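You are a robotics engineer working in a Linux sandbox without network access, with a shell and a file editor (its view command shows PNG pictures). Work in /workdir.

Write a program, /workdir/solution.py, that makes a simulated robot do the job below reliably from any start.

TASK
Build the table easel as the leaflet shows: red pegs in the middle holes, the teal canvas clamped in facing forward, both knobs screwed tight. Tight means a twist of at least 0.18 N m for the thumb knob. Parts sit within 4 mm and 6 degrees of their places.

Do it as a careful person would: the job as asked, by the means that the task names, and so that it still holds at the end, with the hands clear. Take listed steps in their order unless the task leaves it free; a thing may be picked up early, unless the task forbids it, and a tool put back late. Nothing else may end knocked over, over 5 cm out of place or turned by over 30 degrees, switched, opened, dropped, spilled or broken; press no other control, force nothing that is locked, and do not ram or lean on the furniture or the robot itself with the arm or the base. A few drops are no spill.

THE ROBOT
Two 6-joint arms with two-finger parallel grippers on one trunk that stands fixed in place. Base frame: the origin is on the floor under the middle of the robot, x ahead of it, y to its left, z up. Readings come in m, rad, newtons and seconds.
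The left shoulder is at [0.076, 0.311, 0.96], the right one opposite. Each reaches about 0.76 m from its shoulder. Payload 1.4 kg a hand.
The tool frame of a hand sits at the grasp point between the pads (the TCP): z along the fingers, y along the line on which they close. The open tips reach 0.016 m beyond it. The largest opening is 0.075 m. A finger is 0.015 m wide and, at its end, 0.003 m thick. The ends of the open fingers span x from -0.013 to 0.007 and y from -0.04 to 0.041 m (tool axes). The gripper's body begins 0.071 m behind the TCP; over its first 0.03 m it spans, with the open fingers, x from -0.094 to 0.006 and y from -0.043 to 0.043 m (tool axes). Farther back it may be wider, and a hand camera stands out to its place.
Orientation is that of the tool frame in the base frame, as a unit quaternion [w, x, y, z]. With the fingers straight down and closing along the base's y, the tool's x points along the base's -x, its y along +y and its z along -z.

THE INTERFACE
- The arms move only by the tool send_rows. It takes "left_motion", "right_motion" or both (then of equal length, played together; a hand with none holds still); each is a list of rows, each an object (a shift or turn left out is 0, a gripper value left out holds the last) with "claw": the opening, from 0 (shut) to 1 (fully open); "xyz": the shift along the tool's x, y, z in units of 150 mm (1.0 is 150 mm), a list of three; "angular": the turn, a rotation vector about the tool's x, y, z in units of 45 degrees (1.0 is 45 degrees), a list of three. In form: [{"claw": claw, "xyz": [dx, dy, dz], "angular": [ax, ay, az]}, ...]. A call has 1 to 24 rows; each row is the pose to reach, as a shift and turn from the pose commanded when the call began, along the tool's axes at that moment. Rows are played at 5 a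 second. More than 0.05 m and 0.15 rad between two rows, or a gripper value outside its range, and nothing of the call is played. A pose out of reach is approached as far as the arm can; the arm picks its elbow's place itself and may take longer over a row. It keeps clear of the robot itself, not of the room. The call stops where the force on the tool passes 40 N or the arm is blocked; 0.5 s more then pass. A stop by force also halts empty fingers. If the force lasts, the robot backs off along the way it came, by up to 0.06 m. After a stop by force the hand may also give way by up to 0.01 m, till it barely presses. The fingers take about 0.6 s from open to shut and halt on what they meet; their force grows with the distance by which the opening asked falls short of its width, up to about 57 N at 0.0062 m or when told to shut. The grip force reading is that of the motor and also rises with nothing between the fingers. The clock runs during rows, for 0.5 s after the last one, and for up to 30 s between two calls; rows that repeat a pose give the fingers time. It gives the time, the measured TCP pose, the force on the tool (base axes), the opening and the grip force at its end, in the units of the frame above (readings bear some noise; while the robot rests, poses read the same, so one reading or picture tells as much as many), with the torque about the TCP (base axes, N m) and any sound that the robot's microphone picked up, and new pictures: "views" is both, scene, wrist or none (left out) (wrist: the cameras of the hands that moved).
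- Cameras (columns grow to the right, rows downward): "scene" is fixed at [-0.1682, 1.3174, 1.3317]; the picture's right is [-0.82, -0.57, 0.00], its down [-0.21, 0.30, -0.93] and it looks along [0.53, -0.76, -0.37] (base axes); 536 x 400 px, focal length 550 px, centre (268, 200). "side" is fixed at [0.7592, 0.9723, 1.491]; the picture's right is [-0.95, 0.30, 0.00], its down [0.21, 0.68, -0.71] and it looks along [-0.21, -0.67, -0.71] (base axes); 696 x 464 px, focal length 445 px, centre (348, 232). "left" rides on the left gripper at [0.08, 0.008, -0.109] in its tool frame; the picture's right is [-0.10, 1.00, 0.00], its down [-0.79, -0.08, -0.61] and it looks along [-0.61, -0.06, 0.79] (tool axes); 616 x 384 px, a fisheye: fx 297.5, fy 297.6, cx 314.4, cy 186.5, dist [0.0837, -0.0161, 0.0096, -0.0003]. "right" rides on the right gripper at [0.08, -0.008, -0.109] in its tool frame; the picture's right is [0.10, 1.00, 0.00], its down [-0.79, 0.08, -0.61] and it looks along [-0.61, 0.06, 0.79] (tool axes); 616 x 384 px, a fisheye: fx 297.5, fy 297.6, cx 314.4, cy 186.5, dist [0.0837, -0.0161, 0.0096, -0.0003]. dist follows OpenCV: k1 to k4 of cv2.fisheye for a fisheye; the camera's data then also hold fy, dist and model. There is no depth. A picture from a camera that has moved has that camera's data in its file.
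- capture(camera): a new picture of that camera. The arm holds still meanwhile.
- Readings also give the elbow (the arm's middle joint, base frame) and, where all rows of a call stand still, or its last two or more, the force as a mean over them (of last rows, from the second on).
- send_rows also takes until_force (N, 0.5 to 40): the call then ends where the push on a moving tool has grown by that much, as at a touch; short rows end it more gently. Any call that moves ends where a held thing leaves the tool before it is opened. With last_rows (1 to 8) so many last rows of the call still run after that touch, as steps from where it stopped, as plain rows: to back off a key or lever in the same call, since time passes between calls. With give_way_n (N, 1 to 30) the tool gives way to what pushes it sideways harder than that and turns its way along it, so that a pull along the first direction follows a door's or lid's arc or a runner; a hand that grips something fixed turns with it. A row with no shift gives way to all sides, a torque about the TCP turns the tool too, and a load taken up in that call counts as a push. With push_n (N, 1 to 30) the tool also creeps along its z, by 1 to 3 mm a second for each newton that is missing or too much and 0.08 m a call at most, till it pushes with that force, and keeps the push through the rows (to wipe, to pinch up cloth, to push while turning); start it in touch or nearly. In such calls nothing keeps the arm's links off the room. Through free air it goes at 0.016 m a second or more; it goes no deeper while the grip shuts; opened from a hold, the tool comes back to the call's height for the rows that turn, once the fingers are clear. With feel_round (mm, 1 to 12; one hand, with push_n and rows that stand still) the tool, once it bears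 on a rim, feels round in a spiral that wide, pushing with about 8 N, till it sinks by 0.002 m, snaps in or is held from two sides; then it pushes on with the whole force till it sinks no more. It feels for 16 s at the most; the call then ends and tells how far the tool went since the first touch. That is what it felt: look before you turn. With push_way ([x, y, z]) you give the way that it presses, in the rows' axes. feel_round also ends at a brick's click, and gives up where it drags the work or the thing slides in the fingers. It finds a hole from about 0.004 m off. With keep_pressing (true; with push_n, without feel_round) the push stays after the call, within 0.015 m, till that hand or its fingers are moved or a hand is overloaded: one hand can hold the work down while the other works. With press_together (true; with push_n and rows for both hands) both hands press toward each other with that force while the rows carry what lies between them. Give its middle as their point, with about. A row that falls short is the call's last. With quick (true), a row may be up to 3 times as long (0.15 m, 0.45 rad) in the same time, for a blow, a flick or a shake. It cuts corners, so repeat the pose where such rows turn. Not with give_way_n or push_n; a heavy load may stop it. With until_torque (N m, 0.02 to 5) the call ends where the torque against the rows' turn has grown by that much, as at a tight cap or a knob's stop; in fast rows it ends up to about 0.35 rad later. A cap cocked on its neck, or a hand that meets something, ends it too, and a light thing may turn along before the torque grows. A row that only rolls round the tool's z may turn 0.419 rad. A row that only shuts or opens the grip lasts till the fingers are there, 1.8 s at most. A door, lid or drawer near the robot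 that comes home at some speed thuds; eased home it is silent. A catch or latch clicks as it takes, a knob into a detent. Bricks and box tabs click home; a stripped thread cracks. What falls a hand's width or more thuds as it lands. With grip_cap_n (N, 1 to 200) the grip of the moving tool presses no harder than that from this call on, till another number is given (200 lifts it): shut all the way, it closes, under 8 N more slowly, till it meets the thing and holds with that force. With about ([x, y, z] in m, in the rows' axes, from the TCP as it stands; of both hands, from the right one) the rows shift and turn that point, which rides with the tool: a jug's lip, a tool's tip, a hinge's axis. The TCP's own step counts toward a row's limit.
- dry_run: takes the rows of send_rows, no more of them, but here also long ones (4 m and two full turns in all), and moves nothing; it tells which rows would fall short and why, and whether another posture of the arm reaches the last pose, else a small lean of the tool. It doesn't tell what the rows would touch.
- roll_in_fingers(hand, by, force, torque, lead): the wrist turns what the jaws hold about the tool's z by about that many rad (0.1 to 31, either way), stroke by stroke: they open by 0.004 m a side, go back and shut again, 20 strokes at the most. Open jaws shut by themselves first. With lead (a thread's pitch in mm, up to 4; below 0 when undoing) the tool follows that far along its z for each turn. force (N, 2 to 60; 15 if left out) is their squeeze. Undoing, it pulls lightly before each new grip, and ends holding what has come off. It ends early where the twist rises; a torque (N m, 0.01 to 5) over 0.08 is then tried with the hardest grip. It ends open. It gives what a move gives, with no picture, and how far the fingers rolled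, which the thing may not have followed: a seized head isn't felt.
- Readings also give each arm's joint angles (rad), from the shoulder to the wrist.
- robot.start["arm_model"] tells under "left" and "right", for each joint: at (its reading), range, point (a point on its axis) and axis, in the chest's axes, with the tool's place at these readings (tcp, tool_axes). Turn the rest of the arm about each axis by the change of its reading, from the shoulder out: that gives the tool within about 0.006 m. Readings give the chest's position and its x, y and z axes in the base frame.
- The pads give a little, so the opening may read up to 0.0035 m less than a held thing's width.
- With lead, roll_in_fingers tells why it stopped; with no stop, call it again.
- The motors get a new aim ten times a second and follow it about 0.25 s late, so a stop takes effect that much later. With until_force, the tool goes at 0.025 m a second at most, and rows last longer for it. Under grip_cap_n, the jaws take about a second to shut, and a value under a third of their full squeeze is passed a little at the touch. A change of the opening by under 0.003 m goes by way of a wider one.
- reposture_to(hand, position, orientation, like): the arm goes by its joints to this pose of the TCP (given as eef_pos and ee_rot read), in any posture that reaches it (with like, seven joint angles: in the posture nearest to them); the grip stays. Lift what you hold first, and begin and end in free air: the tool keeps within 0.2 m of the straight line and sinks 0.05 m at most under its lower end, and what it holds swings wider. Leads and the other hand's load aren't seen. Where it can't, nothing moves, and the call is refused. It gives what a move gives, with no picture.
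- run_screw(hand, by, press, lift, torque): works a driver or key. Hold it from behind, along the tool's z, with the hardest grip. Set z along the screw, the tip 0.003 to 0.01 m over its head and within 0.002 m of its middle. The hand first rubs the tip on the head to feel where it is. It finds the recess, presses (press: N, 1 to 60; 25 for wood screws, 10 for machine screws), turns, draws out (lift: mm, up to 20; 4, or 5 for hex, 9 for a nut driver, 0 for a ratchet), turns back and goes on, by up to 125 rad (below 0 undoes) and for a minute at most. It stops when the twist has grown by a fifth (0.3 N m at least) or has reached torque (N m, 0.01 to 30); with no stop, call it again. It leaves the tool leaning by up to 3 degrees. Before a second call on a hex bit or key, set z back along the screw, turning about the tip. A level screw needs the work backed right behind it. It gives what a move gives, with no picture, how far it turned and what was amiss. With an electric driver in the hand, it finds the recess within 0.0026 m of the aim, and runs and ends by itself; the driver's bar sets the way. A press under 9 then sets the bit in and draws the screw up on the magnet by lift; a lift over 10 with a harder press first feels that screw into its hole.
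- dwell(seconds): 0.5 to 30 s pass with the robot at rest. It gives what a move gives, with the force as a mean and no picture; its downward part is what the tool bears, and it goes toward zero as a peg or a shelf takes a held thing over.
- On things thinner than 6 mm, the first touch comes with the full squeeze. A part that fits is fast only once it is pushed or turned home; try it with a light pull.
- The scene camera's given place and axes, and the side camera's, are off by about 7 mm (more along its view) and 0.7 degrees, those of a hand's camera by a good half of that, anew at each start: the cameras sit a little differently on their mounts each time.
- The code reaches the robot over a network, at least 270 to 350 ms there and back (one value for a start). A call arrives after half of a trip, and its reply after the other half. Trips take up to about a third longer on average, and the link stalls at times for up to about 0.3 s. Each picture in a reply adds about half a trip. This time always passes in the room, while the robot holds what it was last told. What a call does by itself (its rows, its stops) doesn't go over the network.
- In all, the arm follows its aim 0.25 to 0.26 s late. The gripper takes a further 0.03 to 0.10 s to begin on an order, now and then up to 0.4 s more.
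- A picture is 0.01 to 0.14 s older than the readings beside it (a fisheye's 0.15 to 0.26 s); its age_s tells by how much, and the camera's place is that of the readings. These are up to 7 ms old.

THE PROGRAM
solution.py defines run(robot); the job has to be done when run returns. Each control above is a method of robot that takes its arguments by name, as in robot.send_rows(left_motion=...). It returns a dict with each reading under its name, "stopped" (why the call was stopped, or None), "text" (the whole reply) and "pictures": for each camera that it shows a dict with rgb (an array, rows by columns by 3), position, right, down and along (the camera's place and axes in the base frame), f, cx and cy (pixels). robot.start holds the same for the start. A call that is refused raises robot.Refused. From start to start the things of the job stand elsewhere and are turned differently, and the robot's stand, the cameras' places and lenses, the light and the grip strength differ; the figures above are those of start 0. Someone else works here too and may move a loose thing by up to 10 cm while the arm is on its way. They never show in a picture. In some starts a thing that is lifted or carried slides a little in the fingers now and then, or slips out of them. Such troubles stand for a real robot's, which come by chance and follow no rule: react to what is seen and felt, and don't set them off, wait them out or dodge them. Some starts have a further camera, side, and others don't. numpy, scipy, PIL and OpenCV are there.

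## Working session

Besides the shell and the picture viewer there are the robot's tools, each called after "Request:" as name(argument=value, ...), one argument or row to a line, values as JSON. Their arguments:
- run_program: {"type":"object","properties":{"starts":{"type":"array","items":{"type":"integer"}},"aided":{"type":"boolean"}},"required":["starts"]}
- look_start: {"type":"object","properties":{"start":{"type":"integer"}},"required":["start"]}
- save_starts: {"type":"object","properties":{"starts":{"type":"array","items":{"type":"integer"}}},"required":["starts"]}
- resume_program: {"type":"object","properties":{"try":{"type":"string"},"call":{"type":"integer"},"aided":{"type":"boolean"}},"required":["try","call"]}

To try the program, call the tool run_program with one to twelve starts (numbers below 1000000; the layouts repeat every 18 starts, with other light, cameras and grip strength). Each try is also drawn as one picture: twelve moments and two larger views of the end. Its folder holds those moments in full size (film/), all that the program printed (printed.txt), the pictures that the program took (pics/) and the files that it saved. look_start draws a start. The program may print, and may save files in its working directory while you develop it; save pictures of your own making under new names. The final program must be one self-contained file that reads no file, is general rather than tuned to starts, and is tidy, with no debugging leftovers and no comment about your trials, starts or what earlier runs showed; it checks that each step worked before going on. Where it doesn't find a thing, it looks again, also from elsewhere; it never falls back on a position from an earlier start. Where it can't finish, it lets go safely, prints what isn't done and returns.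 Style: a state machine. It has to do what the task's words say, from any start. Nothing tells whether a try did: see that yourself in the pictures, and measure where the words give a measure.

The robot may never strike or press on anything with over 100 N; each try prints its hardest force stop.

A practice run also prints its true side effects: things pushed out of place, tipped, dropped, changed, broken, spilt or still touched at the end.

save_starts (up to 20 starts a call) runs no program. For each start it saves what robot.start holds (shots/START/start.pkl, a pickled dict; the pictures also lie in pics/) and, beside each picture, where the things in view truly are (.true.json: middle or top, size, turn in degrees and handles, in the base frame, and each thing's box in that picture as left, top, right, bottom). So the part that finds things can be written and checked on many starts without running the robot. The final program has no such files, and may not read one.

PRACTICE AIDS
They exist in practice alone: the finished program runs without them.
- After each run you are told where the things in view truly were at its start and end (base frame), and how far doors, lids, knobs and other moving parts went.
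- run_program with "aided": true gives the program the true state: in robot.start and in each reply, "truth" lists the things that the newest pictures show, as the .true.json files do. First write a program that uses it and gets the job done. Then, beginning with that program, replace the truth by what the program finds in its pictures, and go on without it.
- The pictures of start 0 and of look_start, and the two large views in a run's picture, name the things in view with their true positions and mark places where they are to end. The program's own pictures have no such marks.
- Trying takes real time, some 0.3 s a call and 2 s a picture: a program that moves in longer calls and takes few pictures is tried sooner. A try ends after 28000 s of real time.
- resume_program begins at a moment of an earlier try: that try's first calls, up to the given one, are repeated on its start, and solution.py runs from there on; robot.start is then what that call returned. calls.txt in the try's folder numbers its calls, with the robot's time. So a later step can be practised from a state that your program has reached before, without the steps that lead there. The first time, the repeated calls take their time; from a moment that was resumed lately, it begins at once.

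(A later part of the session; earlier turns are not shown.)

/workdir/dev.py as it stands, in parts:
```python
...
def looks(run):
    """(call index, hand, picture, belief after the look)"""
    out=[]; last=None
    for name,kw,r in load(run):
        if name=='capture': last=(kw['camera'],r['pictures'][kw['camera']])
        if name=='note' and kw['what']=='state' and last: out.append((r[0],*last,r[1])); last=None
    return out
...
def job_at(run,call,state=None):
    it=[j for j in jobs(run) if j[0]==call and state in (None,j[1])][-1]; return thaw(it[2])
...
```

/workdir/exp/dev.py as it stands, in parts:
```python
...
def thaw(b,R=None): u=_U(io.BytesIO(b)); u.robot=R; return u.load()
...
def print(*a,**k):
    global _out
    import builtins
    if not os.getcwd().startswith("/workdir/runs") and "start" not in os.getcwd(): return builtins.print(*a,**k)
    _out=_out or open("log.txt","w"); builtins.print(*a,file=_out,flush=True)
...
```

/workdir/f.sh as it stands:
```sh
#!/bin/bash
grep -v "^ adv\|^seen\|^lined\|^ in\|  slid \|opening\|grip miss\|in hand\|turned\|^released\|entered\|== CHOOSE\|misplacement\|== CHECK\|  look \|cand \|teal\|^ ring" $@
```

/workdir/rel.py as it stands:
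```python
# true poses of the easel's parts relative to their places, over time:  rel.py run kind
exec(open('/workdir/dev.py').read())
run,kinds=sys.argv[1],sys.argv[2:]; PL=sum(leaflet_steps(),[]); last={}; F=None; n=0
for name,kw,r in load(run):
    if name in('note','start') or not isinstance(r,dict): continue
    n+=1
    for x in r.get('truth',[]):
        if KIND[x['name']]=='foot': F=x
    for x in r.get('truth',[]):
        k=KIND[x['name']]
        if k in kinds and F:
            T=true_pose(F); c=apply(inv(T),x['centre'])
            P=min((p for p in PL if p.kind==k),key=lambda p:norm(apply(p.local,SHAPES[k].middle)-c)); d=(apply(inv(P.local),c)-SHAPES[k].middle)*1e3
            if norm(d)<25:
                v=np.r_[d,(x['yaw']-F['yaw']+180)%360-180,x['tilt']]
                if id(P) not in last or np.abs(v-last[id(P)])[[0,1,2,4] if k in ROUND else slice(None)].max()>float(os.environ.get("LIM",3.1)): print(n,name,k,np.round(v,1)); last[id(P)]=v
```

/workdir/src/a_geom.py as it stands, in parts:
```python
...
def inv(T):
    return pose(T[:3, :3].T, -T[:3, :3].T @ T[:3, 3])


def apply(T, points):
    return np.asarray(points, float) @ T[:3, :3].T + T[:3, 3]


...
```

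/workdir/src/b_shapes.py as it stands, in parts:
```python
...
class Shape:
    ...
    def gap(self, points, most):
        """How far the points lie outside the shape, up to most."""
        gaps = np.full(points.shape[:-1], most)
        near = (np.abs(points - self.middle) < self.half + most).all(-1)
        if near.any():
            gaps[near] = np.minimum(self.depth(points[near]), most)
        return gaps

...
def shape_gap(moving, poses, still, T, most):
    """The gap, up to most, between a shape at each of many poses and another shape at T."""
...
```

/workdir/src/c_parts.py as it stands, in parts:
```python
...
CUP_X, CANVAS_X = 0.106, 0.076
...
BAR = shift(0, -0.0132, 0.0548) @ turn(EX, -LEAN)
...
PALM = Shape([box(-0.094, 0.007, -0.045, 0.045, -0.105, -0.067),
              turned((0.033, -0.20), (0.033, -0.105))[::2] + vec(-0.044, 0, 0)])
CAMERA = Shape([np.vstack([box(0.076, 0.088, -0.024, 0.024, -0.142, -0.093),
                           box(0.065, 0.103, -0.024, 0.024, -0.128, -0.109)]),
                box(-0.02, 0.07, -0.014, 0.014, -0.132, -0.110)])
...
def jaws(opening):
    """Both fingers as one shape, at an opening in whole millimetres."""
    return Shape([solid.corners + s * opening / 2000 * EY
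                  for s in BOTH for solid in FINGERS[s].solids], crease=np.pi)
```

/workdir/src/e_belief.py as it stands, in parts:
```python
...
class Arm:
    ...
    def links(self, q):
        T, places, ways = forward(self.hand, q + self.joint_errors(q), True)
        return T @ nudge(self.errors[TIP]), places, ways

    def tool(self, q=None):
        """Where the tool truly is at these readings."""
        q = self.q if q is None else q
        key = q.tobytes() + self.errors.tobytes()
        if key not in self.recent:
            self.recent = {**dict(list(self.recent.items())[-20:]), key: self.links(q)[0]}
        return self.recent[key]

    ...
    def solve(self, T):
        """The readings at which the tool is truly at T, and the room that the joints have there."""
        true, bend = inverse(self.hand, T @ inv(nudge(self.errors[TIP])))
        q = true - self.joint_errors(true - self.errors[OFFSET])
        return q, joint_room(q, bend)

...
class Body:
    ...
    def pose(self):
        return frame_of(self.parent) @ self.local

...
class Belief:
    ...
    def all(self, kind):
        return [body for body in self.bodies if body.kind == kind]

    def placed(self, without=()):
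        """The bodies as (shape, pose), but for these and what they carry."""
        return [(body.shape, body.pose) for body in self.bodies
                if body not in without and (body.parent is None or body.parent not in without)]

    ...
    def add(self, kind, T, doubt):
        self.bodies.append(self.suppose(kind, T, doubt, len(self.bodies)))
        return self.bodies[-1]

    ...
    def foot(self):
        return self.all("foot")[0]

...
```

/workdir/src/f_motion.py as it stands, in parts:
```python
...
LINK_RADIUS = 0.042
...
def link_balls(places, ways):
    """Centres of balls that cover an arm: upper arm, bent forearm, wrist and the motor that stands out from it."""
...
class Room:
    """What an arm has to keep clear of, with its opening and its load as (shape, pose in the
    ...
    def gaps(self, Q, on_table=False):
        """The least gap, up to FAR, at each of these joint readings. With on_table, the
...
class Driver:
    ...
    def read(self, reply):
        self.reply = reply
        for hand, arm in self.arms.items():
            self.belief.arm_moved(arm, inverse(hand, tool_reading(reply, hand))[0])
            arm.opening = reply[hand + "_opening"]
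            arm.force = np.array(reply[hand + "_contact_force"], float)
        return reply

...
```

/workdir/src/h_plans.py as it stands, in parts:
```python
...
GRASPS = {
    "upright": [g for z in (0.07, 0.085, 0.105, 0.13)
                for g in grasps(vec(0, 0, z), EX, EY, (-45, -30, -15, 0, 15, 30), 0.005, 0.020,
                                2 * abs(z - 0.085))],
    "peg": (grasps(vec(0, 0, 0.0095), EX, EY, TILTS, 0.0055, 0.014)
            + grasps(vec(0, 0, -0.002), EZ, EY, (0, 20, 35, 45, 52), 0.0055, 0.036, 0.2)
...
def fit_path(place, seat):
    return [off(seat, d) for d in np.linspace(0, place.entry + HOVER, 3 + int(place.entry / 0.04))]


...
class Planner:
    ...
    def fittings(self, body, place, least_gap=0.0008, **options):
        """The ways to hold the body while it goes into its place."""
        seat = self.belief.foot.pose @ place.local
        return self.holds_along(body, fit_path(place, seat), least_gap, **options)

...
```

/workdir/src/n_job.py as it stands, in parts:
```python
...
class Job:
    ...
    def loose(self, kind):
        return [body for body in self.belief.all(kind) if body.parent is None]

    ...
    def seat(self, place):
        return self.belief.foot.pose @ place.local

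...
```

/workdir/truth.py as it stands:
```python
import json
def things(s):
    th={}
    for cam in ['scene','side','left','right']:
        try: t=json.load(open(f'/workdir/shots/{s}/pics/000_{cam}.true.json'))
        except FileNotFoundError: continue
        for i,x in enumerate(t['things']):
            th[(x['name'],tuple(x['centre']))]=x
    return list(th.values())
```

```bash
cd /workdir && export OMP_NUM_THREADS=1 OPENBLAS_NUM_THREADS=1; for s in 123 124; do ./f.sh runs/022_start$s/log.txt | grep "^==\|Trouble" | cut -c1-120 | tail -n 24; LIM=2 PYTHONPATH=$PYTHONPATH:/workdir python3 rel.py runs/022_start$s peg ledge | tail -14; done
```

```text
== FETCH rail 7 call 482 t 1159 cpu 238
== FIT rail 7 call 493 t 1188 cpu 241
== SWEEP knob 8 call 524 t 1247 cpu 249
== FETCH knob 8 call 524 t 1247 cpu 249
== FIT knob 8 call 534 t 1274 cpu 252
== TIGHTEN knob 8 call 579 t 1374 cpu 263
== SWEEP knob 9 call 815 t 1899 cpu 271
== FETCH knob 9 call 815 t 1899 cpu 271
== FIT knob 9 call 825 t 1926 cpu 274
== TIGHTEN knob 9 call 850 t 1980 cpu 281
== SWEEP cup 10 call 1004 t 2361 cpu 288
== FETCH cup 10 call 1004 t 2361 cpu 289
== FIT cup 11 call 1012 t 2382 cpu 292
== SEARCH cup 11 call 1056 t 2477 cpu 309
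== SEARCH cup 11 call 1063 t 2501 cpu 314
== ARRANGE canvas 5 call 1165 t 2737 cpu 359
== ARRANGE canvas 5 call 1191 t 2819 cpu 382
Trouble while trying to slide the easel to where the hands can work on it: the fingers stop 27 mm from their place on th
== RECOVER canvas 5 call 1200 t 2857 cpu 394
== FETCH cup 10 call 1207 t 2883 cpu 405
== FIT cup 10 call 1218 t 2911 cpu 408
== INSPECT cup 11 call 1255 t 2984 cpu 423
Trouble while trying to see whether the part is home, and push it home if not: the clamp meets nothing at its place
== RECOVER clamp 6 call 1369 t 3283 cpu 474
1194 send_rows ledge [  -2.7   -4.4   -1.8    0.0    7.0]
1196 send_rows peg [  -2.0   -4.9   16.8   25.0   97.0]
1196 send_rows peg [  -1.5   -4.6   15.4   -2.0   98.0]
1196 send_rows ledge [  -1.6   -2.3   -5.4    0.0    7.0]
1198 send_rows peg [   0.6   -6.6   14.8   -3.0  106.0]
1198 send_rows ledge [  -0.5   -0.7   -5.1    0.0   10.0]
1199 send_rows peg [  -0.4   -4.9   16.6   16.0   94.0]
1201 send_rows peg [   0.6   -7.5   14.6   -4.0  110.0]
1202 send_rows peg [   0.6   -6.6   14.8   -2.0  103.0]
1203 send_rows peg [   0.6   -4.6   15.3    0.0   95.0]
1236 send_rows ledge [   0.4   -0.7   -7.1    0.0   10.0]
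1238 send_rows ledge [   0.4   -0.0  -10.1    0.0   12.0]
1363 capture peg [  -1.1   -5.9   16.4   -3.0   98.0]
1364 capture peg [  -1.1   -7.8   16.0   -5.0  104.0]
== RECOVER canvas 5 call 1069 t 2656 cpu 367
Trouble while trying to see whether the part is home, and push it home if not: no hand can get at the canvas to push it 
== RECOVER canvas 5 call 1073 t 2665 cpu 370
Trouble while trying to see whether the part is home, and push it home if not: no hand can get at the canvas to push it 
== RECOVER canvas 5 call 1077 t 2673 cpu 372
== SWEEP cup 11 call 1081 t 2683 cpu 375
== FETCH cup 11 call 1081 t 2683 cpu 375
== FETCH cup 11 call 1098 t 2726 cpu 381
== FIT cup 11 call 1110 t 2760 cpu 384
== INSPECT cup 11 call 1132 t 2807 cpu 393
Trouble while trying to see whether the part is home, and push it home if not: the ledge meets nothing at its place
== RECOVER ledge 4 call 1166 t 2919 cpu 411
== FIT ledge 4 call 1167 t 2922 cpu 412
Trouble while trying to put the held part into its place: the ledge cannot go into its place as it is held
== RECOVER ledge 4 call 1167 t 2922 cpu 412
== PUT_DOWN ledge 4 call 1168 t 2925 cpu 412
Trouble while trying to put a held part back on the table: there is no spot on the table for the ledge
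== RECOVER ledge 4 call 1168 t 2925 cpu 420
== PUT_DOWN ledge 4 call 1169 t 2936 cpu 421
Trouble while trying to put a held part back on the table: there is no spot on the table for the ledge
== RECOVER ledge 4 call 1169 t 2936 cpu 428
== PUT_DOWN ledge 4 call 1170 t 2945 cpu 428
Trouble while trying to put a held part back on the table: there is no spot on the table for the ledge
== RECOVER ledge 4 call 1170 t 2945 cpu 436
1035 send_rows peg [  -0.7   -5.4   14.2  -13.0  101.0]
1036 send_rows peg [  -0.4   -4.6   15.3   -6.0   95.0]
1059 send_rows peg [   0.2   -2.7   15.7 -152.0   98.0]
1059 send_rows peg [  -2.8   -1.9   17.1  -17.0  105.0]
1059 send_rows ledge [  -1.5   -3.6   -1.6    0.0    9.0]
1060 send_rows peg [  -2.6    1.0   17.9 -153.0   98.0]
1060 send_rows peg [  -5.1    4.5   20.6  -21.0  109.0]
1060 send_rows ledge [  -5.0   -6.5    3.9    0.0    9.0]
1062 send_rows peg [   1.9   -4.5   14.6 -152.0   96.0]
1062 send_rows ledge [   0.7   -0.9   -5.1    1.0   10.0]
1063 send_rows ledge [   0.2   -0.9   -9.2    0.0   12.0]
1160 send_rows ledge [  -0.1   -0.3   -5.0    1.0   12.0]
1163 send_rows peg [   1.4   -5.3   13.6 -117.0  117.0]
1163 send_rows ledge [   2.7    0.2    5.3   -1.0   16.0]
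```

```bash
cd /workdir && export OMP_NUM_THREADS=1 OPENBLAS_NUM_THREADS=1; for s in 123 124; do LIM=2 PYTHONPATH=$PYTHONPATH:/workdir python3 rel.py runs/022_start$s peg ledge | awk '$1>800' | head -14; done; ./f.sh runs/022_start124/log.txt | grep "^==\|Trouble" | cut -c1-150 | grep -A12 "cup 10" | head -30; awk '/== FIT cup 11 call 1012/,/call 1165/' runs/022_start123/log.txt | grep -v "look \|slid" | cut -c1-170 | head -60
```

```text
1025 send_rows ledge [   0.4    1.0   -0.6    0.0   11.0]
1027 send_rows ledge [   0.1    0.1   -0.8    0.0    8.0]
1029 send_rows ledge [  -0.6    1.3   -0.6   -1.0   13.0]
1035 send_rows peg [  -0.4    6.4    2.1  -33.0   80.0]
1035 send_rows peg [   0.4    5.9   -0.5    5.0   79.0]
1035 send_rows ledge [  -0.1    4.1    6.1   -1.0   16.0]
1040 send_rows peg [  -0.9   13.6    1.5  -40.0   78.0]
1040 send_rows peg [  -0.6   13.3   -1.5    5.0   76.0]
1040 send_rows ledge [  -0.8    6.9   13.9   -1.0   19.0]
1041 send_rows peg [  -0.8   15.8    1.1  -40.0   77.0]
1046 send_rows peg [  -1.5   20.9    0.9  -44.0   75.0]
1046 send_rows peg [  -0.7   20.6   -2.3    6.0   73.0]
1046 send_rows ledge [  -0.7    9.7   20.6   -1.0   23.0]
1053 send_rows peg [  -0.9   -1.1    8.4  -14.0   87.0]
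832 send_rows peg [  -1.6   -0.8    2.0    6.0   83.0]
913 send_rows ledge [   0.1   -0.2   -0.9    0.0   11.0]
925 send_rows peg [   0.1   -1.2    3.9  156.0   83.0]
925 send_rows ledge [   0.1    0.0   -1.9    0.0    8.0]
931 send_rows ledge [   0.2    0.8   -0.7    0.0   11.0]
940 send_rows peg [   1.4   -0.6    5.9  158.0   84.0]
944 send_rows peg [  -0.5   -1.2    4.2    6.0   83.0]
949 send_rows peg [   0.6   -1.2    8.7  167.0   86.0]
952 send_rows peg [  -1.3   -0.7    6.5    5.0   84.0]
956 send_rows peg [   0.0   -2.5   10.3 -180.0   90.0]
962 send_rows peg [   0.8   -3.9   11.8 -163.0   94.0]
962 send_rows ledge [   0.6    1.5   -3.6    1.0   13.0]
964 send_rows peg [  -0.3   -1.2    8.8    4.0   86.0]
970 send_rows peg [  -1.2   -2.8   11.6   -2.0   89.0]
== SWEEP cup 10 call 897 t 2227 cpu 304
== FETCH cup 10 call 897 t 2227 cpu 304
== FIT cup 10 call 906 t 2248 cpu 306
Trouble while trying to put the held part into its place: the cup does not go into its place
== RECOVER cup 10 call 1011 t 2498 cpu 329
== FIT cup 10 call 1013 t 2504 cpu 330
== ARRANGE canvas 5 call 1042 t 2570 cpu 340
Trouble while trying to see whether the part is home, and push it home if not: no hand can get at the canvas to push it home
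== RECOVER canvas 5 call 1069 t 2656 cpu 367
Trouble while trying to see whether the part is home, and push it home if not: no hand can get at the canvas to push it home
== RECOVER canvas 5 call 1073 t 2665 cpu 370
Trouble while trying to see whether the part is home, and push it home if not: no hand can get at the canvas to push it home
== RECOVER canvas 5 call 1077 t 2673 cpu 372
== SWEEP cup 11 call 1081 t 2683 cpu 375
== FETCH cup 11 call 1081 t 2683 cpu 375
== FETCH cup 11 call 1098 t 2726 cpu 381
== FIT cup 11 call 1110 t 2760 cpu 384
== INSPECT cup 11 call 1132 t 2807 cpu 393
== FIT cup 11 call 1012 t 2382 cpu 292
lined [  -1.9    0.8    5.9    0.2    0.1    0.0] bias [   1.8    0.4   -0.2   -0.5   -1.5    0.9]
lined [  -1.0    0.7    4.2    0.0    0.3    0.1] bias [   1.2   -1.0    0.9   -2.3   -1.4    1.1]
 in [   1.0    0.3   13.0    0.2   -0.3    0.0]
 adv 9.0 [   1.0    1.7   12.1    0.3   -0.4    0.2]
 adv 8.1 [  -0.3    0.2   10.4   -0.1   -0.3   -0.0]
 adv 6.4 [   0.3   -0.4   10.1    0.1   -0.5   -0.2]
 adv 6.1 [   0.5    0.0    9.7   -0.0   -0.6    0.1]
 ring 1.5 [   0.1   -2.4   11.4    0.2   -0.7   -0.4]
 adv 7.4 [  -0.2   -1.6    9.0    0.1   -0.3    0.0]
 adv 6.0 [   0.5   -1.5    8.4    0.2   -0.5    0.0]
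seen [   1.2    0.0    7.8   -2.7   -5.7    1.2] [([0.508, -0.225, 0.754], 17.0, 0), ([0.421, 0.167, 0.856], 67.0, 7)]
  entered cup 0 [  -0.6    1.1]
 adv 2.8 [   4.3    0.2   14.9   -0.8   -2.1    0.9]
 adv 9.9 [   4.6    0.3   16.8   -0.6   -1.6    0.5]
 adv 11.8 [   4.3    0.3   17.0   -0.4   -1.4    0.6]
seen [   0.1   -2.4    9.5   -2.3   -4.3    2.5] [([0.508, -0.225, 0.754], 17.0, 0), ([0.425, 0.163, 0.865], 64.0, 11)]
 adv 4.5 [   2.5   -1.4   15.1   -0.8   -2.0    1.0]
 adv 10.1 [   3.1   -1.7   17.2   -0.6   -1.4    0.7]
 adv 12.2 [   2.9   -0.7   17.3   -0.4   -1.4    0.6]
seen [  -0.7    0.1    8.5   -1.9   -4.6    1.4] [([0.508, -0.225, 0.754], 17.0, 0), ([0.428, 0.16, 0.871], 62.0, 15)]
 adv 3.5 [   2.6   -0.7   14.1   -0.7   -2.2    0.2]
 adv 9.1 [   3.0   -0.8   16.1   -0.5   -1.8    0.2]
 adv 11.1 [   2.7    0.8   15.8   -0.4   -1.6    0.3]
seen [  -0.5   -0.3    8.7   -2.1   -4.8    1.2] [([0.508, -0.225, 0.754], 17.0, 0), ([0.432, 0.155, 0.877], 60.0, 18)]
released [   8.6   -3.1   34.8    3.7    9.1    1.3] [([0.508, -0.225, 0.754], 17.0, 0), ([0.431, 0.141, 0.848], 69.0, 13)] [([0.535, 0.166, 0.769], -158.0, 0)]
== CHOOSE cup 11 call 1056 t 2477 cpu 309
== SEARCH cup 11 call 1056 t 2477 cpu 309
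   cand cup 0.91 0.81 46 [ 519.9 -214.1  740.0] 0.0
  search cup True [ 514.7 -214.0  754.0]  [([0.508, -0.225, 0.754], 17.0, 0), ([0.431, 0.141, 0.848], 69.0, 13)]
== CHOOSE cup 11 call 1063 t 2501 cpu 314
== SEARCH cup 11 call 1063 t 2501 cpu 314
   on easel cup 0 0.82 84
   on easel cup 5 0.81 83
   on easel cup 9 0.53 83
   on easel cup 14 0.20 78
  search cup True [ 425.0  152.4  849.5] on easel [([0.508, -0.225, 0.754], 17.0, 0), ([0.431, 0.141, 0.848], 69.0, 13)]
== CHOOSE cup 11 call 1076 t 2549 cpu 325
  misplacement canvas [  -1.8    6.7   -1.4] 7.1
== CHECK canvas 5 call 1076 t 2549 cpu 325
  misplacement canvas [  -1.8    6.7   -1.4] 7.1
  misplacement canvas [  -1.1    1.2   -5.9] 0.9
  grip miss [  -1.2    0.5    0.8   -0.1   -0.6    0.1]
  opening 15.4
lined [  -1.1    1.5   -9.1    0.1    0.3   -0.1] bias [  -1.9  -10.5    4.3   11.3    1.2   -5.9]
lined [  -0.4    2.5   -8.3    0.2   -0.0   -0.2] bias [  -1.8  -14.4    4.3   14.9    1.7   -6.4]
lined [  -0.3    2.7   -8.6    0.3   -0.3   -0.1] bias [  -1.6  -16.8    4.8   14.8    2.3   -6.5]
seen [   0.3    2.2   -3.2    0.2   -0.3    0.1] [([0.532, 0.171, 0.898], -158.0, 13)]
released [  -0.0    2.5   -4.5   -0.4    0.7    0.7] [([0.532, 0.171, 0.896], -158.0, 13)] [([0.535, 0.166, 0.769], -158.0, 0)]
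== CHOOSE canvas 5 call 1109 t 2620 cpu 337
== CHECK canvas 5 call 1109 t 2620 cpu 337
  misplacement canvas [   0.6    2.2   -4.6] 2.0
  misplacement canvas [   1.4    1.6   -4.3] 1.2
  grip miss [   0.4   -1.1    1.4    0.1   -0.2   -0.2]
  opening 15.3
lined [   0.2    1.7  -11.2    0.3    0.3   -0.0] bias [   0.2  -12.0   -0.8   16.6    1.0   -6.4]
lined [   1.6    1.0  -10.5    0.3   -0.4    0.1] bias [  -0.3  -16.2   -0.5   18.7    2.0   -6.5]
lined [   1.4    1.2  -10.6    0.5   -0.6    0.0] bias [  -1.1  -18.6   -0.2   18.0    2.6   -6.9]
seen [   1.7    1.2   -4.7    0.7   -0.5    0.1] [([0.533, 0.172, 0.896], -158.0, 12)]
lined [   2.3    1.2   -9.8    0.7   -1.0   -0.0] bias [  -1.3  -19.1   -1.1   15.3    2.2   -7.3]
```

```bash
cd /workdir && ls runs/022_start123 | head; ls -d old/src*; ls -la --time-style=full-iso old/src12/k_fitting.py old/src13/k_fitting.py old/src11/k_fitting.py runs/022_start123/log.txt runs/021_*/log.txt | cut -c30-; diff old/src11/k_fitting.py src/k_fitting.py
```

```text
calls.txt
film
film.png
log.pkl
log.txt
pics
printed.txt
solution.py
old/src10
old/src11
old/src12
old/src13
old/src6
old/src7
old/src8
old/src9
6 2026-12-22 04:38:53.936815249 +0000 old/src11/k_fitting.py
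6 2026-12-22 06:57:48.016337934 +0000 old/src12/k_fitting.py
6 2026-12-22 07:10:44.568490444 +0000 old/src13/k_fitting.py
2 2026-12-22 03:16:52.144973494 +0000 runs/021_start108/log.txt
8 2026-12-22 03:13:20.404966197 +0000 runs/021_start109/log.txt
8 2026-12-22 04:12:02.953087599 +0000 runs/021_start110/log.txt
5 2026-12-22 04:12:52.901089320 +0000 runs/021_start113/log.txt
1 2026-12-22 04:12:04.169087641 +0000 runs/021_start115/log.txt
5 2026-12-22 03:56:52.069056206 +0000 runs/021_start117/log.txt
5 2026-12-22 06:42:22.829398463 +0000 runs/022_start123/log.txt
10c10
< ENTERING = {"upright": (0.008, 2.0), "peg": (0.008, 1.2), "ledge": (0.02, 0.4), "clamp": (0.02, 0.4),
---
> ENTERING = {"upright": (0.008, 2.0), "peg": (0.008, 1.2), "ledge": (0.036, 0.4), "clamp": (0.036, 0.4),
21a22,25
> def is_astray(body, place):
>     return body.kind == "peg" and norm(misplacement(body, place)[0][:2]) > 0.012
> 
> 
106c110
<         self.belief.unsettle(self.body)
---
>         self.belief.loosen(self.body, ON_EASEL, self.body.pose)
114c118
<         holds = self.hands.planner.fittings(self.body, self.place, arms=[self.arm],
---
>         holds = self.hands.planner.fittings(self.body, self.place, -0.0012, arms=[self.arm],
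136a141,142
>         if miss > 0.0075:
>             raise Trouble(f"the {self.body.kind} stays {miss * 1000:.0f} mm beside its way in")
173c179
<                 if self.depth() < entry - 0.75 * bite:
---
>                 if self.depth() < entry - min(0.75 * bite, 0.012):
209c215,216
<                 self.back_out(self.clear)
---
>                 if self.place.body is None or self.body.kind == "peg":
>                     self.back_out(self.clear)
250c257,259
<         """Take hold again of a part that is not quite home, and push it home."""
---
>         """Take hold again of a part that is not quite home, and push it home; a peg in the
>         wrong hole comes out first."""
>         astray = is_astray(self.body, self.place)
251a261,263
>         if astray:
>             self.back_out(self.clear)
>             self.enter()
272c284,285
<         """Lower the canvas. While it lands on the lip, its far end is turned more to the uprights."""
---
>         """Lower the canvas. While it lands on the lip, its far end is turned more to the uprights;
>         while it lands to one side, it is aimed more to the other."""
285c298,299
<             if self.depth() < 0.002 and abs(self.misses()[0, 0]) < 0.0016 + 0.0003 * attempt:
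---
>             aside = self.misses()[0, 0]
>             if self.depth() < 0.002 and abs(aside) < 0.0013 + 0.0003 * attempt:
288a303
>             self.beside = np.clip(self.beside - 0.6 * aside * EX, -0.003, 0.003)
```

```bash
cd /workdir && for r in runs/023_start13[1-9] runs/023_start14*; do echo $r; awk '/== FIT cup/{p=1} /== CHOOSE/{p=0} p' $r/log.txt | grep -v "look \|^lined" | awk '/== FIT/{printf "\n  %s: ",$6} /^ in/{printf "in "} /^ adv/{printf "a "} /^ ring/{printf "R "} /^seen/{printf "seen(%s %s %s %s %s) ",$3,$4,$5,$6,$7} /entered/{printf "E%s ",$3} /^released/{printf "rel(%s %s %s)",$3,$4,$5}'; echo; done
```

```text
runs/023_start131

  926: in a a seen(3.2 0.0 8.8 0.1 -0.6) E0 a a a a a seen(5.9 -0.2 0.4 0.1 -0.9) rel(0.8 -0.1 1.1)
  961: in a a seen(0.1 -0.0 7.8 -0.2 -0.0) E0 a a a a a a seen(1.6 -0.6 1.7 0.1 -0.7) a a a seen(1.3 -0.5 1.0 -0.1 -0.2) rel(-0.1 -0.5 0.9)
runs/023_start132

  721: in a seen(-1.2 0.3 5.6 -0.1 0.2) E0 a a a a seen(-1.8 -5.8 0.9 -0.4 -0.6) rel(2.7 -0.8 0.6)
  760: in a seen(-0.3 -0.4 7.5 0.4 0.4) E0 a a a a a seen(0.2 0.1 1.5 0.9 -0.3) rel(0.3 -0.3 0.2)
runs/023_start133

  1025: in a seen(0.2 -0.3 7.8 0.0 -0.2) E0 a a a a a seen(1.4 0.9 1.3 0.3 -0.7) rel(1.5 0.3 0.8)
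  1084: in a seen(-0.7 -0.4 8.5 -0.1 0.3) E0 a a a a a a seen(-0.3 -1.1 1.0 0.0 0.3) rel(-0.1 -0.6 1.3)
runs/023_start134

  878: in a seen(0.4 0.1 4.3 3.0 3.1) E0 a a a a seen(1.9 -0.8 1.3 -0.4 -0.6) rel(-0.2 -0.3 1.4)
  932: in a seen(-0.6 0.5 5.5 -0.0 0.1) E0 a a a a seen(0.9 2.1 1.2 0.5 -0.9) rel(0.7 1.4 3.0)
runs/023_start135

  945: in a seen(1.6 0.2 7.6 -0.2 -0.1) E0 a a a a a seen(3.7 -0.8 -0.4 0.2 -0.6) rel(-0.0 -0.3 1.0)
  1039: in a seen(-1.0 0.5 6.4 -0.5 0.7) E0 a a a a a seen(-0.2 1.0 2.0 -0.2 0.2) a a a a seen(1.3 1.4 1.3 0.1 -1.0) rel(0.7 0.8 1.1)
runs/023_start136

  788: in a a a seen(2.1 -0.4 7.2 -0.1 -0.1) E0 a a a a a seen(3.5 0.9 0.4 0.1 -0.4) rel(0.1 0.6 1.0)
  879: in a seen(-0.9 -0.0 3.0 0.2 0.5) E0 a a a a seen(0.8 -0.6 1.3 0.3 -0.7) rel(1.2 -1.1 0.6)
runs/023_start137

runs/023_start138

  1005: in a a seen(1.5 0.5 5.7 0.4 -0.2) E0 a a a a seen(3.0 1.3 0.3 0.3 -0.5) rel(0.4 1.0 1.1)
  1041: in a a a seen(2.5 0.7 7.3 0.1 -0.7) E0 a a a a seen(4.3 0.3 0.9 0.0 -0.6) rel(1.0 -0.3 1.6)
runs/023_start139

  1108: in a a a seen(2.0 0.1 7.7 -0.2 -0.5) E0 a a a a a a a seen(3.6 0.1 2.0 -0.3 -0.3) a a a seen(4.6 -0.2 0.5 -0.4 -0.6) rel(0.8 0.3 0.6)
  1157: in a seen(3.2 2.1 7.1 -2.8 2.6) E0 a a a a a seen(5.3 2.4 0.4 0.4 -0.4) rel(-0.2 -0.6 1.0)
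runs/023_start140

  1068: in a a R a seen(-0.2 -0.8 5.6 0.3 0.1) E0 a a a a seen(1.7 0.1 1.1 0.6 -0.5) rel(-0.2 0.2 1.6)
  1110: in a a seen(-0.3 -0.1 7.6 0.3 1.0) E0 a a a a a a seen(0.3 0.1 1.3 -0.2 0.2) rel(0.4 -0.2 1.1)
runs/023_start141

  1003: in a seen(1.6 -0.2 5.5 -0.3 -0.1) E0 a a a a seen(4.2 0.2 0.0 0.1 -0.6) rel(0.5 -0.1 0.9)
  1054: in a a seen(-0.5 0.3 1.9 0.2 0.4) E0 a a a a a a a a seen(-0.1 0.4 2.2 -0.4 -0.1) a a a a seen(0.5 -0.5 0.6 -0.5 -0.2) rel(1.7 -1.6 1.4)
```

```bash
cd /workdir && export OMP_NUM_THREADS=1 OPENBLAS_NUM_THREADS=1; awk '/== FIT cup 10 call 906/,/call 1011/' runs/022_start124/log.txt | cut -c1-190 | head -48; LIM=1.2 PYTHONPATH=$PYTHONPATH:/workdir python3 rel.py runs/022_start124 cup | head -30
```

```text
== FIT cup 10 call 906 t 2248 cpu 306
  look l 909 foo 0.88/65 lea 0.83/79 led 0.88/80 can 0.62/43 cla 0.84/19 cup 0.63/16
  look r 912 foo 0.80/63 lea 0.61/72 led 0.90/122 upr 0.93/19 upr 0.96/19 can 0.60/21 cla 0.97/28 cup 0.78/9
  look l 914 foo 0.91/74 lea 0.81/79 led 0.73/71 can 0.58/38 cla 0.86/10 cup 0.79/16
  look r 915 foo 0.76/63 lea 0.62/72 led 0.86/122 upr 0.91/18 upr 0.95/19 can 0.57/21 cla 0.97/28 cup 0.49/9
lined [  -2.3   -0.2    6.3   -0.2    0.1   -0.1] bias [  -0.7    0.5    2.9   -3.8   -0.1    0.8]
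  look l 917 foo 0.91/75 lea 0.80/79 led 0.69/71 can 0.57/38 cla 0.95/10 cup 0.81/16
  look r 918 foo 0.76/63 lea 0.61/73 led 0.84/122 upr 0.92/18 upr 0.98/19 can 0.52/21 cla 0.99/28 cup 0.38/9
lined [  -1.7   -1.4    5.7   -0.4   -0.2   -0.2] bias [  -0.3    1.6    2.5   -2.1    1.0    1.1]
  look l 920 foo 0.92/77 lea 0.81/80 led 0.72/70 can 0.58/38 cla 0.94/9 cup 0.84/16
  look r 921 foo 0.78/65 lea 0.61/72 led 0.87/122 upr 0.88/18 upr 0.91/19 can 0.59/21 cla 0.98/28 cup 0.54/9
lined [  -2.7   -1.2    5.4   -0.1    0.0   -0.3] bias [   0.7    1.8    2.9   -2.2    1.5    1.1]
 in [   0.4   -3.8   17.2   -1.0   -0.8   -0.2]
 adv 13.2 [  -0.3   -4.0   16.7   -1.0   -0.6   -0.3]
 adv 12.7 [  -0.5   -3.5   16.1   -0.8   -0.4   -0.5]
 ring 1.5 [  -1.3   -4.8   15.1   -0.9   -0.5   -0.9]
 ring 2.5 [  -1.3   -4.0   14.8   -0.7   -0.1   -1.4]
 ring 3.5 [  -1.1   -2.7   14.7   -0.5   -0.1   -0.8]
 ring 4.5 [  -1.3   -2.0   14.8    0.0   -0.0   -0.9]
 ring 2.0 [  -1.6   -1.9   14.6   -0.3   -0.2   -0.8]
 ring 3.0 [  -1.2   -1.9   14.5   -0.4   -0.4   -0.7]
  look r 933 foo 0.76/54 led 0.90/50 upr 0.95/9 upr 0.87/20 can 0.40/31 cla 0.85/77 rai 0.85/85 cup 0.57/7 peg 0.66/7
  look l 935 foo 0.86/82 lea 0.84/80 led 0.71/69 can 0.61/37 cla 0.70/7 cup 0.80/16
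  look r 936 foo 0.74/55 led 0.87/54 upr 0.92/9 upr 0.86/20 can 0.37/32 cla 0.85/77 rai 0.87/85 cup 0.64/7 peg 0.62/7
lined [  -3.4   -1.7    4.1    0.2    0.2   -0.7] bias [   2.1    1.6    2.0   -1.3    2.4    1.8]
  look l 938 foo 0.88/77 lea 0.84/81 led 0.85/71 can 0.64/36 cla 0.73/7 cup 0.83/16
  look r 939 foo 0.73/55 led 0.85/60 upr 0.90/9 upr 0.85/20 can 0.36/31 cla 0.83/77 rai 0.87/85 cup 0.61/7 peg 0.59/8
lined [  -4.0   -2.0    4.1    2.0   -2.7   -1.1] bias [   3.4    1.5    1.6    0.0    4.7    3.9]
  look l 941 foo 0.91/77 lea 0.84/88 led 0.85/63 can 0.65/31 cla 0.81/7 cup 0.78/16
  look r 942 foo 0.72/55 led 0.83/63 upr 0.91/9 upr 0.84/20 can 0.38/31 cla 0.77/77 rai 0.89/85 cup 0.50/7 peg 0.69/8
lined [ -10.6   -5.0    4.3   -0.1    1.3   -1.5] bias [   6.7    2.6    2.3   -1.9    9.9    4.9]
 in [  -5.3   -6.1   17.6   -0.9    0.0   -1.3]
 adv 13.6 [  -5.3   -5.3   18.1   -0.7    0.2   -1.2]
 adv 14.1 [  -5.6   -5.4   17.9   -0.8    0.4   -1.3]
 ring 1.5 [  -4.5   -6.3   17.8   -1.1   -0.1   -1.4]
 ring 2.5 [  -3.3   -5.9   17.6   -1.0   -0.4   -1.3]
 ring 3.5 [  -3.3   -5.7   17.5   -0.9   -0.2   -1.2]
 ring 4.5 [  -1.6   -4.4   17.3   -0.5   -0.5   -0.7]
 ring 2.0 [  -1.6   -5.9   16.8   -1.2   -0.8   -1.0]
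 ring 3.0 [  -1.7   -5.4   16.6   -1.1   -0.5   -1.2]
  look l 954 foo 0.89/78 lea 0.82/87 led 0.81/68 can 0.65/33 cla 0.79/10 cup 0.78/16
  look r 955 foo 0.75/53 led 0.87/61 upr 1.00/5 upr 0.76/21 can 0.36/35 cla 0.84/78 rai 0.85/85 cup 0.68/7 peg 0.18/6
lined [  -9.4   -6.0    4.5   -0.3    0.2    0.5] bias [   7.9    3.3    1.9   -0.8   11.9    5.5]
  look l 957 foo 0.87/79 lea 0.80/90 led 0.81/67 can 0.62/33 cla 0.81/10 cup 0.81/16
  look r 958 foo 0.67/55 led 0.79/61 upr 0.98/5 upr 0.72/20 can 0.33/36 cla 0.85/68 rai 0.85/84 cup 0.65/7 peg 0.13/6
lined [  -9.0   -4.3    5.1    0.1    1.0   -0.7] bias [  10.2    4.6    2.5   -3.6   15.3    6.4]
  look l 960 foo 0.75/77 lea 0.79/90 led 0.78/67 can 0.55/34 cla 0.88/10 cup 0.80/16
  look r 961 foo 0.64/53 led 0.76/62 upr 0.97/7 upr 0.70/22 can 0.35/39 cla 0.86/67 rai 0.87/76 cup 0.68/7 peg 0.09/6
913 send_rows cup [  -1.0   -3.6   18.7  120.0    7.0]
922 send_rows cup [   2.0   -3.1   15.7  120.0    7.0]
924 send_rows cup [   1.9   -4.6   13.4  119.0    7.0]
928 send_rows cup [  -0.1   -4.3   12.4  119.0    7.0]
931 send_rows cup [  -2.1   -3.5   13.6  119.0    7.0]
934 send_rows cup [  -1.1   -4.1   16.5  119.0    8.0]
940 send_rows cup [   0.1  -12.1   15.9  120.0   13.0]
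943 send_rows cup [   2.1  -10.0   15.3  120.0   12.0]
950 send_rows cup [   3.5  -11.3   13.0  121.0   11.0]
952 send_rows cup [   1.6  -10.8   15.1  121.0   12.0]
956 send_rows cup [  -1.0  -10.8   16.2  121.0   12.0]
959 send_rows cup [   0.4  -10.4   15.2  122.0   12.0]
962 send_rows cup [   2.8  -10.8   13.1  122.0   12.0]
974 send_rows cup [  -0.9  -10.8   13.1  123.0   12.0]
983 send_rows cup [   1.5   -9.7   13.3  122.0   12.0]
987 send_rows cup [   2.7  -10.1   12.2  123.0   11.0]
989 send_rows cup [   0.7  -10.3   11.2  124.0   11.0]
993 send_rows cup [  -0.8  -12.8   11.6  123.0   12.0]
1002 send_rows cup [   1.5   -9.5   11.3  122.0   12.0]
1004 send_rows cup [   1.1  -12.4   10.7  124.0   11.0]
1005 send_rows cup [   2.7  -10.7   10.0  124.0   11.0]
1007 send_rows cup [   0.8  -11.3    9.9  125.0   11.0]
1011 send_rows cup [   0.0  -12.2    8.7  126.0   11.0]
1012 send_rows cup [  -6.4   -2.0   21.1  128.0   10.0]
1021 send_rows cup [  -0.7   -1.7   14.0   91.0   12.0]
1024 send_rows cup [  -0.7    0.1    5.2   91.0   12.0]
1025 send_rows cup [  -1.0   -1.0   -0.2   91.0   12.0]
1028 send_rows cup [  -0.7   -1.1   -4.3   90.0   11.0]
1029 send_rows cup [  -0.1    0.4   -5.0   91.0   11.0]
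1055 send_rows cup [  -0.3    1.5   -3.7   91.0   11.0]
```

```bash
cd /workdir && export OMP_NUM_THREADS=1 OPENBLAS_NUM_THREADS=1; cat > tmp/c1.py <<'E'
exec(open('/workdir/dev.py').read())
def nearest(B,arm):
    T,pl,w=arm.links(arm.q); balls=link_balls(pl,w); out=[]
    for b in B.bodies:
        if b.parent is arm: continue
        for nm,sh in (('jaws',jaws(round(arm.opening*1000))),('palm',PALM),('cam',CAMERA)):
            out.append((float(shape_gap(sh,T[None],b.shape,b.pose,0.03)[0]),nm,b.kind))
        g=b.shape.gap(apply(inv(b.pose),balls),0.1)-LINK_RADIUS; out.append((float(g.min()),'ball%d'%g.argmin(),b.kind))
    return ' '.join('%s-%s %.1f'%(a,b,g*1e3) for g,a,b in sorted(out)[:3])
for run in sorted(glob.glob('runs/022_start12[34]')+glob.glob('runs/023_*')):
    done=set()
    for it in looks(run):
        if it[0]<600: continue
        B=thaw(it[3])
        for c in B.all('cup'):
            if isinstance(c.parent,Arm):
                p=apply(inv(B.foot.pose@BAR),c.pose[:3,3])
                if abs(abs(p[0])-CUP_X)<0.012 and abs(p[1]+0.015)<0.015 and p[2]<0.05 and np.sign(p[0]) not in done:
                    done.add(np.sign(p[0])); a=c.parent; R=(inv(B.foot.pose@BAR)@a.tool())[:3,:3]
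                    print(run[-3:],it[0],a.hand[0],'x%+d'%np.sign(p[0]),'z',np.round(R[:,2],2),'x',np.round(R[:,0],2),nearest(B,a))
    if run.endswith('124'):
        for it in looks(run):
            if it[0] in (914,920,941): B=thaw(it[3]); print('   ',it[0],nearest(B,B.arms['left']),np.round(B.arms['left'].q,2))
    if run.endswith('123'):
        for it in looks(run):
            if 1015<it[0]<1040: B=thaw(it[3]); a=[c.parent for c in B.all('cup') if isinstance(c.parent,Arm)][0]; print('   ',it[0],nearest(B,a),np.round(a.q,2))
E
PYTHONPATH=$PYTHONPATH:/workdir python3 tmp/c1.py
```

```text
123 1033 l x+1 z [  -0.4    0.7   -0.7] x [   0.3   -0.5   -0.8] jaws-clamp 1.1 jaws-canvas 5.6 jaws-ledge 8.0
123 1227 r x-1 z [   0.6   -0.5   -0.6] x [  -0.4    0.5   -0.8] jaws-clamp 4.5 jaws-rail 5.6 jaws-canvas 7.1
    1018 jaws-clamp 5.6 jaws-canvas 8.7 jaws-rail 17.1 [  -0.3    0.0    2.2    0.2   -0.3   -0.4]
    1020 jaws-clamp 2.9 jaws-canvas 7.6 jaws-ledge 15.4 [  -0.3    0.1    2.3    0.1   -0.2   -0.4]
    1021 jaws-clamp 3.0 jaws-canvas 7.6 jaws-ledge 15.4 [  -0.3    0.1    2.3    0.1   -0.2   -0.4]
    1023 jaws-clamp 1.5 jaws-canvas 6.2 jaws-ledge 14.2 [  -0.3    0.1    2.3    0.1   -0.2   -0.4]
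    1024 jaws-clamp 1.5 jaws-canvas 6.2 jaws-ledge 14.2 [  -0.3    0.1    2.3    0.1   -0.2   -0.4]
    1033 jaws-clamp 1.1 jaws-canvas 5.6 jaws-ledge 8.0 [  -0.3    0.1    2.3    0.1   -0.2   -0.4]
    1034 jaws-clamp 1.4 jaws-canvas 5.9 jaws-ledge 8.4 [  -0.3    0.1    2.3    0.1   -0.2   -0.4]
    1038 jaws-clamp -3.3 jaws-canvas 4.1 jaws-ledge 8.3 [  -0.3    0.1    2.2    0.2   -0.2   -0.4]
    1039 jaws-clamp 1.0 jaws-canvas 1.8 jaws-rail 4.3 [  -0.3    0.1    2.2    0.2   -0.2   -0.4]
124 1026 l x-1 z [   0.6    0.3   -0.7] x [  -0.6   -0.3   -0.7] jaws-ledge 5.0 jaws-clamp 5.6 jaws-canvas 8.1
124 1113 l x+1 z [  -0.1    0.1   -1.0] x [  -0.9   -0.5    0.1] jaws-canvas 12.6 palm-canvas 12.6 cam-clamp 13.7
    914 jaws-clamp 1.1 jaws-canvas 6.9 jaws-rail 14.7 [  -0.1   -0.0    2.3    0.5    0.6    1.1]
    920 jaws-clamp 0.8 jaws-canvas 6.6 jaws-ledge 13.9 [  -0.1   -0.0    2.3    0.5    0.6    1.1]
    941 jaws-clamp -0.0 jaws-canvas 7.1 jaws-rail 11.1 [  -0.1   -0.1    2.3    0.5    0.5    1.1]
131 938 l x-1 z [   0.6    0.6   -0.6] x [  -0.4   -0.4   -0.8] jaws-canvas 7.3 jaws-ledge 11.3 jaws-clamp 11.8
131 975 r x+1 z [  -0.6    0.6   -0.5] x [   0.4   -0.3   -0.8] jaws-canvas 8.6 jaws-ledge 11.6 jaws-clamp 17.0
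132 738 l x-1 z [   0.7   -0.3   -0.6] x [  -0.5    0.4   -0.8] jaws-ledge 8.7 jaws-rail 11.9 jaws-canvas 12.3
132 773 l x+1 z [  -0.2   -0.2   -1.0] x [  -0.7   -0.7    0.3] jaws-canvas 9.8 jaws-ledge 10.1 cam-rail 13.1
133 1043 l x+1 z [  -0.4    0.7   -0.6] x [   0.3   -0.5   -0.8] jaws-ledge 8.6 jaws-canvas 8.9 jaws-clamp 10.3
133 1100 r x-1 z [   0.7   -0.3   -0.6] x [  -0.5    0.4   -0.8] jaws-ledge 11.8 jaws-rail 11.8 jaws-canvas 13.7
134 889 l x-1 z [   0.6   -0.5   -0.7] x [  -0.4    0.5   -0.8] jaws-ledge 4.8 jaws-clamp 5.6 jaws-rail 8.1
134 940 l x+1 z [  -0.2   -0.2   -0.9] x [  -0.7   -0.7    0.3] jaws-ledge 7.1 cam-rail 7.2 jaws-canvas 8.1
135 960 l x-1 z [   0.6    0.4   -0.7] x [  -0.6   -0.3   -0.7] jaws-ledge 8.5 jaws-clamp 9.5 jaws-canvas 10.1
135 1058 l x+1 z [  -0.2   -0.6   -0.8] x [  -0.2   -0.8    0.6] jaws-ledge 7.5 jaws-canvas 8.5 cam-rail 17.6
136 804 l x+1 z [  -0.4    0.7   -0.6] x [   0.3   -0.5   -0.8] jaws-clamp 7.8 jaws-ledge 8.3 jaws-canvas 8.5
136 889 l x-1 z [   0.5    0.6   -0.7] x [  -0.5   -0.4   -0.7] jaws-ledge 2.3 jaws-canvas 7.6 jaws-clamp 7.9
138 1019 l x-1 z [   0.4    0.7   -0.6] x [  -0.3   -0.5   -0.8] jaws-canvas 5.5 jaws-clamp 6.1 jaws-ledge 7.4
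138 1057 r x+1 z [  -0.7    0.2   -0.7] x [   0.7   -0.2   -0.7] jaws-ledge 9.4 jaws-canvas 11.0 jaws-clamp 11.8
139 1127 r x-1 z [   0.6   -0.5   -0.7] x [  -0.4    0.5   -0.8] jaws-clamp 5.4 jaws-canvas 6.3 jaws-rail 6.8
139 1170 l x+1 z [  -0.6   -0.5   -0.7] x [   0.4    0.5   -0.8] jaws-clamp 6.3 jaws-canvas 6.8 jaws-rail 6.9
140 1087 l x-1 z [   0.6    0.6   -0.6] x [  -0.4   -0.4   -0.8] jaws-canvas 6.2 jaws-ledge 8.4 jaws-clamp 11.6
140 1121 r x+1 z [  -0.5    0.6   -0.6] x [   0.4   -0.4   -0.8] jaws-ledge 9.3 jaws-clamp 12.6 jaws-canvas 15.6
141 1015 l x+1 z [  -0.6    0.6   -0.6] x [   0.4   -0.4   -0.8] jaws-canvas 7.8 jaws-ledge 8.3 jaws-clamp 12.7
141 1068 r x-1 z [   0.7   -0.3   -0.6] x [  -0.5    0.4   -0.8] jaws-ledge 5.7 jaws-clamp 11.6 jaws-rail 12.1
```

```bash
cd /workdir && export OMP_NUM_THREADS=1 OPENBLAS_NUM_THREADS=1; cat > tmp/c2.py <<'E'
exec(open('/workdir/dev.py').read())
for run,call in (('runs/022_start123',1004),('runs/022_start124',897),('runs/023_start138',995)):
    J=job_at(run,call,'FETCH'); B=J.belief; body=J.loose('cup')[0]
    for place in J.places[-2:]:
        hs=J.planner.fittings(body,place); seat=J.seat(place); rest=B.placed([body,*B.arms.values()])
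        print(run[-3:],'x%.0f'%(place.local[0,3]*1e3),len(hs))
        for h in hs[:9]:
            Q=h.arm.solve(np.array(fit_path(place,seat))@h.T)[0]
            g=Room(h.arm,h.grasp.width,rest).gaps(Q,True).min(); R=(inv(B.foot.pose@BAR)@seat@h.T)[:3,:3]
            print('   ',h.arm.hand[0],GRASPS['cup'].index(h.grasp),'w %.2f open %.1f shut %.1f'%(h.worth,h.gap*1e3,g*1e3),np.round(R[:,2],2),np.round(R[:,0],2))
E
PYTHONPATH=$PYTHONPATH:/workdir python3 tmp/c2.py; grep -A8 "== FETCH cup 10 call 1004" runs/022_start123/log.txt | cut -c1-150;  grep -A8 "== FETCH cup 10 call 897" runs/022_start124/log.txt | cut -c1-150
```

```text
123 x-106 0
123 x106 31
    l 9 w 0.72 open 2.3 shut 2.1 [  -0.4    0.7   -0.6] [   0.3   -0.5   -0.8]
    l 9 w 0.70 open 1.9 shut 2.3 [  -0.6    0.6   -0.6] [   0.4   -0.4   -0.8]
    l 7 w 0.68 open 1.4 shut 2.0 [  -0.6    0.3   -0.7] [   0.6   -0.3   -0.7]
    r 9 w 0.68 open 1.4 shut 1.9 [  -0.7   -0.4   -0.6] [   0.5    0.3   -0.8]
    l 9 w 0.67 open 1.4 shut 2.0 [  -0.7    0.4   -0.6] [   0.5   -0.3   -0.8]
    r 9 w 0.67 open 1.4 shut 2.2 [  -0.6   -0.6   -0.6] [   0.4    0.4   -0.8]
    r 9 w 0.66 open 1.2 shut 1.8 [  -0.8   -0.2   -0.6] [   0.6    0.2   -0.8]
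    r 7 w 0.66 open 1.1 shut 1.7 [  -0.7   -0.2   -0.7] [   0.7    0.2   -0.7]
    l 7 w 0.65 open 1.1 shut 1.7 [  -0.7    0.2   -0.7] [   0.7   -0.2   -0.7]
124 x-106 29
    l 9 w 0.67 open 2.2 shut 2.7 [   0.4    0.7   -0.6] [  -0.3   -0.5   -0.8]
    l 9 w 0.67 open 1.9 shut 2.3 [   0.6    0.6   -0.6] [  -0.4   -0.4   -0.8]
    l 7 w 0.66 open 1.5 shut 2.0 [   0.6    0.3   -0.7] [  -0.6   -0.3   -0.7]
    l 8 w 0.65 open 2.1 shut 2.6 [   0.2    0.8   -0.6] [   0.2    0.6    0.8]
    l 7 w 0.64 open 1.3 shut 1.8 [   0.7    0.2   -0.7] [  -0.7   -0.2   -0.7]
    l 7 w 0.64 open 1.2 shut 1.7 [   0.7   -0.2   -0.7] [  -0.7    0.2   -0.7]
    l 6 w 0.64 open 1.8 shut 2.3 [   0.2   -0.7   -0.7] [   0.2   -0.7    0.7]
    l 6 w 0.64 open 1.9 shut 2.7 [   0.2    0.7   -0.7] [   0.2    0.7    0.7]
    l 7 w 0.63 open 1.2 shut 1.7 [   0.7   -0.0   -0.7] [  -0.7   -0.0   -0.7]
124 x106 0
138 x-106 8
    l 9 w 0.66 open 1.8 shut 2.5 [   0.4    0.7   -0.6] [  -0.3   -0.5   -0.8]
    l 9 w 0.61 open 1.9 shut 2.2 [   0.6    0.6   -0.6] [  -0.4   -0.4   -0.8]
    l 6 w 0.56 open 1.4 shut 1.7 [   0.5    0.5   -0.7] [   0.5    0.5    0.7]
    l 8 w 0.56 open 1.3 shut 1.7 [   0.6    0.6   -0.6] [   0.4    0.4    0.8]
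    l 4 w 0.55 open 1.4 shut 1.8 [   0.4    0.4   -0.8] [   0.6    0.6    0.6]
    l 6 w 0.07 open 1.8 shut 2.0 [   0.3    0.6   -0.7] [   0.3    0.6    0.7]
    l 8 w 0.07 open 1.8 shut 2.0 [   0.4    0.7   -0.6] [   0.3    0.5    0.8]
    l 4 w 0.05 open 1.1 shut 1.5 [   0.5    0.3   -0.8] [   0.7    0.4    0.6]
138 x106 38
    r 9 w 0.72 open 2.4 shut 2.7 [  -0.6    0.6   -0.6] [   0.4   -0.4   -0.8]
    r 7 w 0.71 open 2.0 shut 2.4 [  -0.6    0.3   -0.7] [   0.6   -0.3   -0.7]
    r 9 w 0.71 open 2.0 shut 2.4 [  -0.7    0.4   -0.6] [   0.5   -0.3   -0.8]
    l 9 w 0.70 open 2.1 shut 3.1 [  -0.4    0.7   -0.6] [   0.3   -0.5   -0.8]
    r 5 w 0.70 open 1.7 shut -3.0 [  -0.6    0.1   -0.8] [   0.8   -0.2   -0.6]
    r 7 w 0.70 open 1.7 shut 2.2 [  -0.7    0.2   -0.7] [   0.7   -0.2   -0.7]
    r 9 w 0.70 open 1.8 shut 2.2 [  -0.8    0.2   -0.6] [   0.6   -0.2   -0.8]
    l 9 w 0.69 open 2.4 shut 2.7 [  -0.6    0.6   -0.6] [   0.4   -0.4   -0.8]
    r 9 w 0.69 open 2.2 shut 3.1 [  -0.4    0.7   -0.6] [   0.3   -0.5   -0.8]
== FETCH cup 10 call 1004 t 2361 cpu 289
  fetch cup 0.73 False
  take cup 1.08 left 7 skew 0 
  look l 1006 can 0.94/24 peg 0.97/58 cup 0.04/23 cup 0.83/27
  look l 1008 can 0.90/16 peg 0.93/54 cup 0.03/22 cup 0.78/26
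  grip miss [   0.7   -0.4   -0.7    0.1    0.0    0.1]
  opening 36.1
  look l 1012 can 0.95/20 peg 0.95/32 cup 0.01/22 cup 0.92/16
  in hand change [   0.2   -0.0    0.6   -0.2   -0.0   -0.0]
== FETCH cup 10 call 897 t 2227 cpu 304
  fetch cup 0.68 False
  take cup 1.02 left 7 skew 0 
  look l 899 can 0.68/12 peg 0.98/88 cup 0.80/26
  look l 901 peg 0.98/87 cup 0.79/26
  grip miss [   0.6    1.1   -0.0   -0.0   -0.0   -0.1]
  opening 36.7
  look l 906 peg 0.99/86 cup 0.96/16
  in hand change [   0.0   -0.1    1.1   -0.3    0.4    0.0]
```

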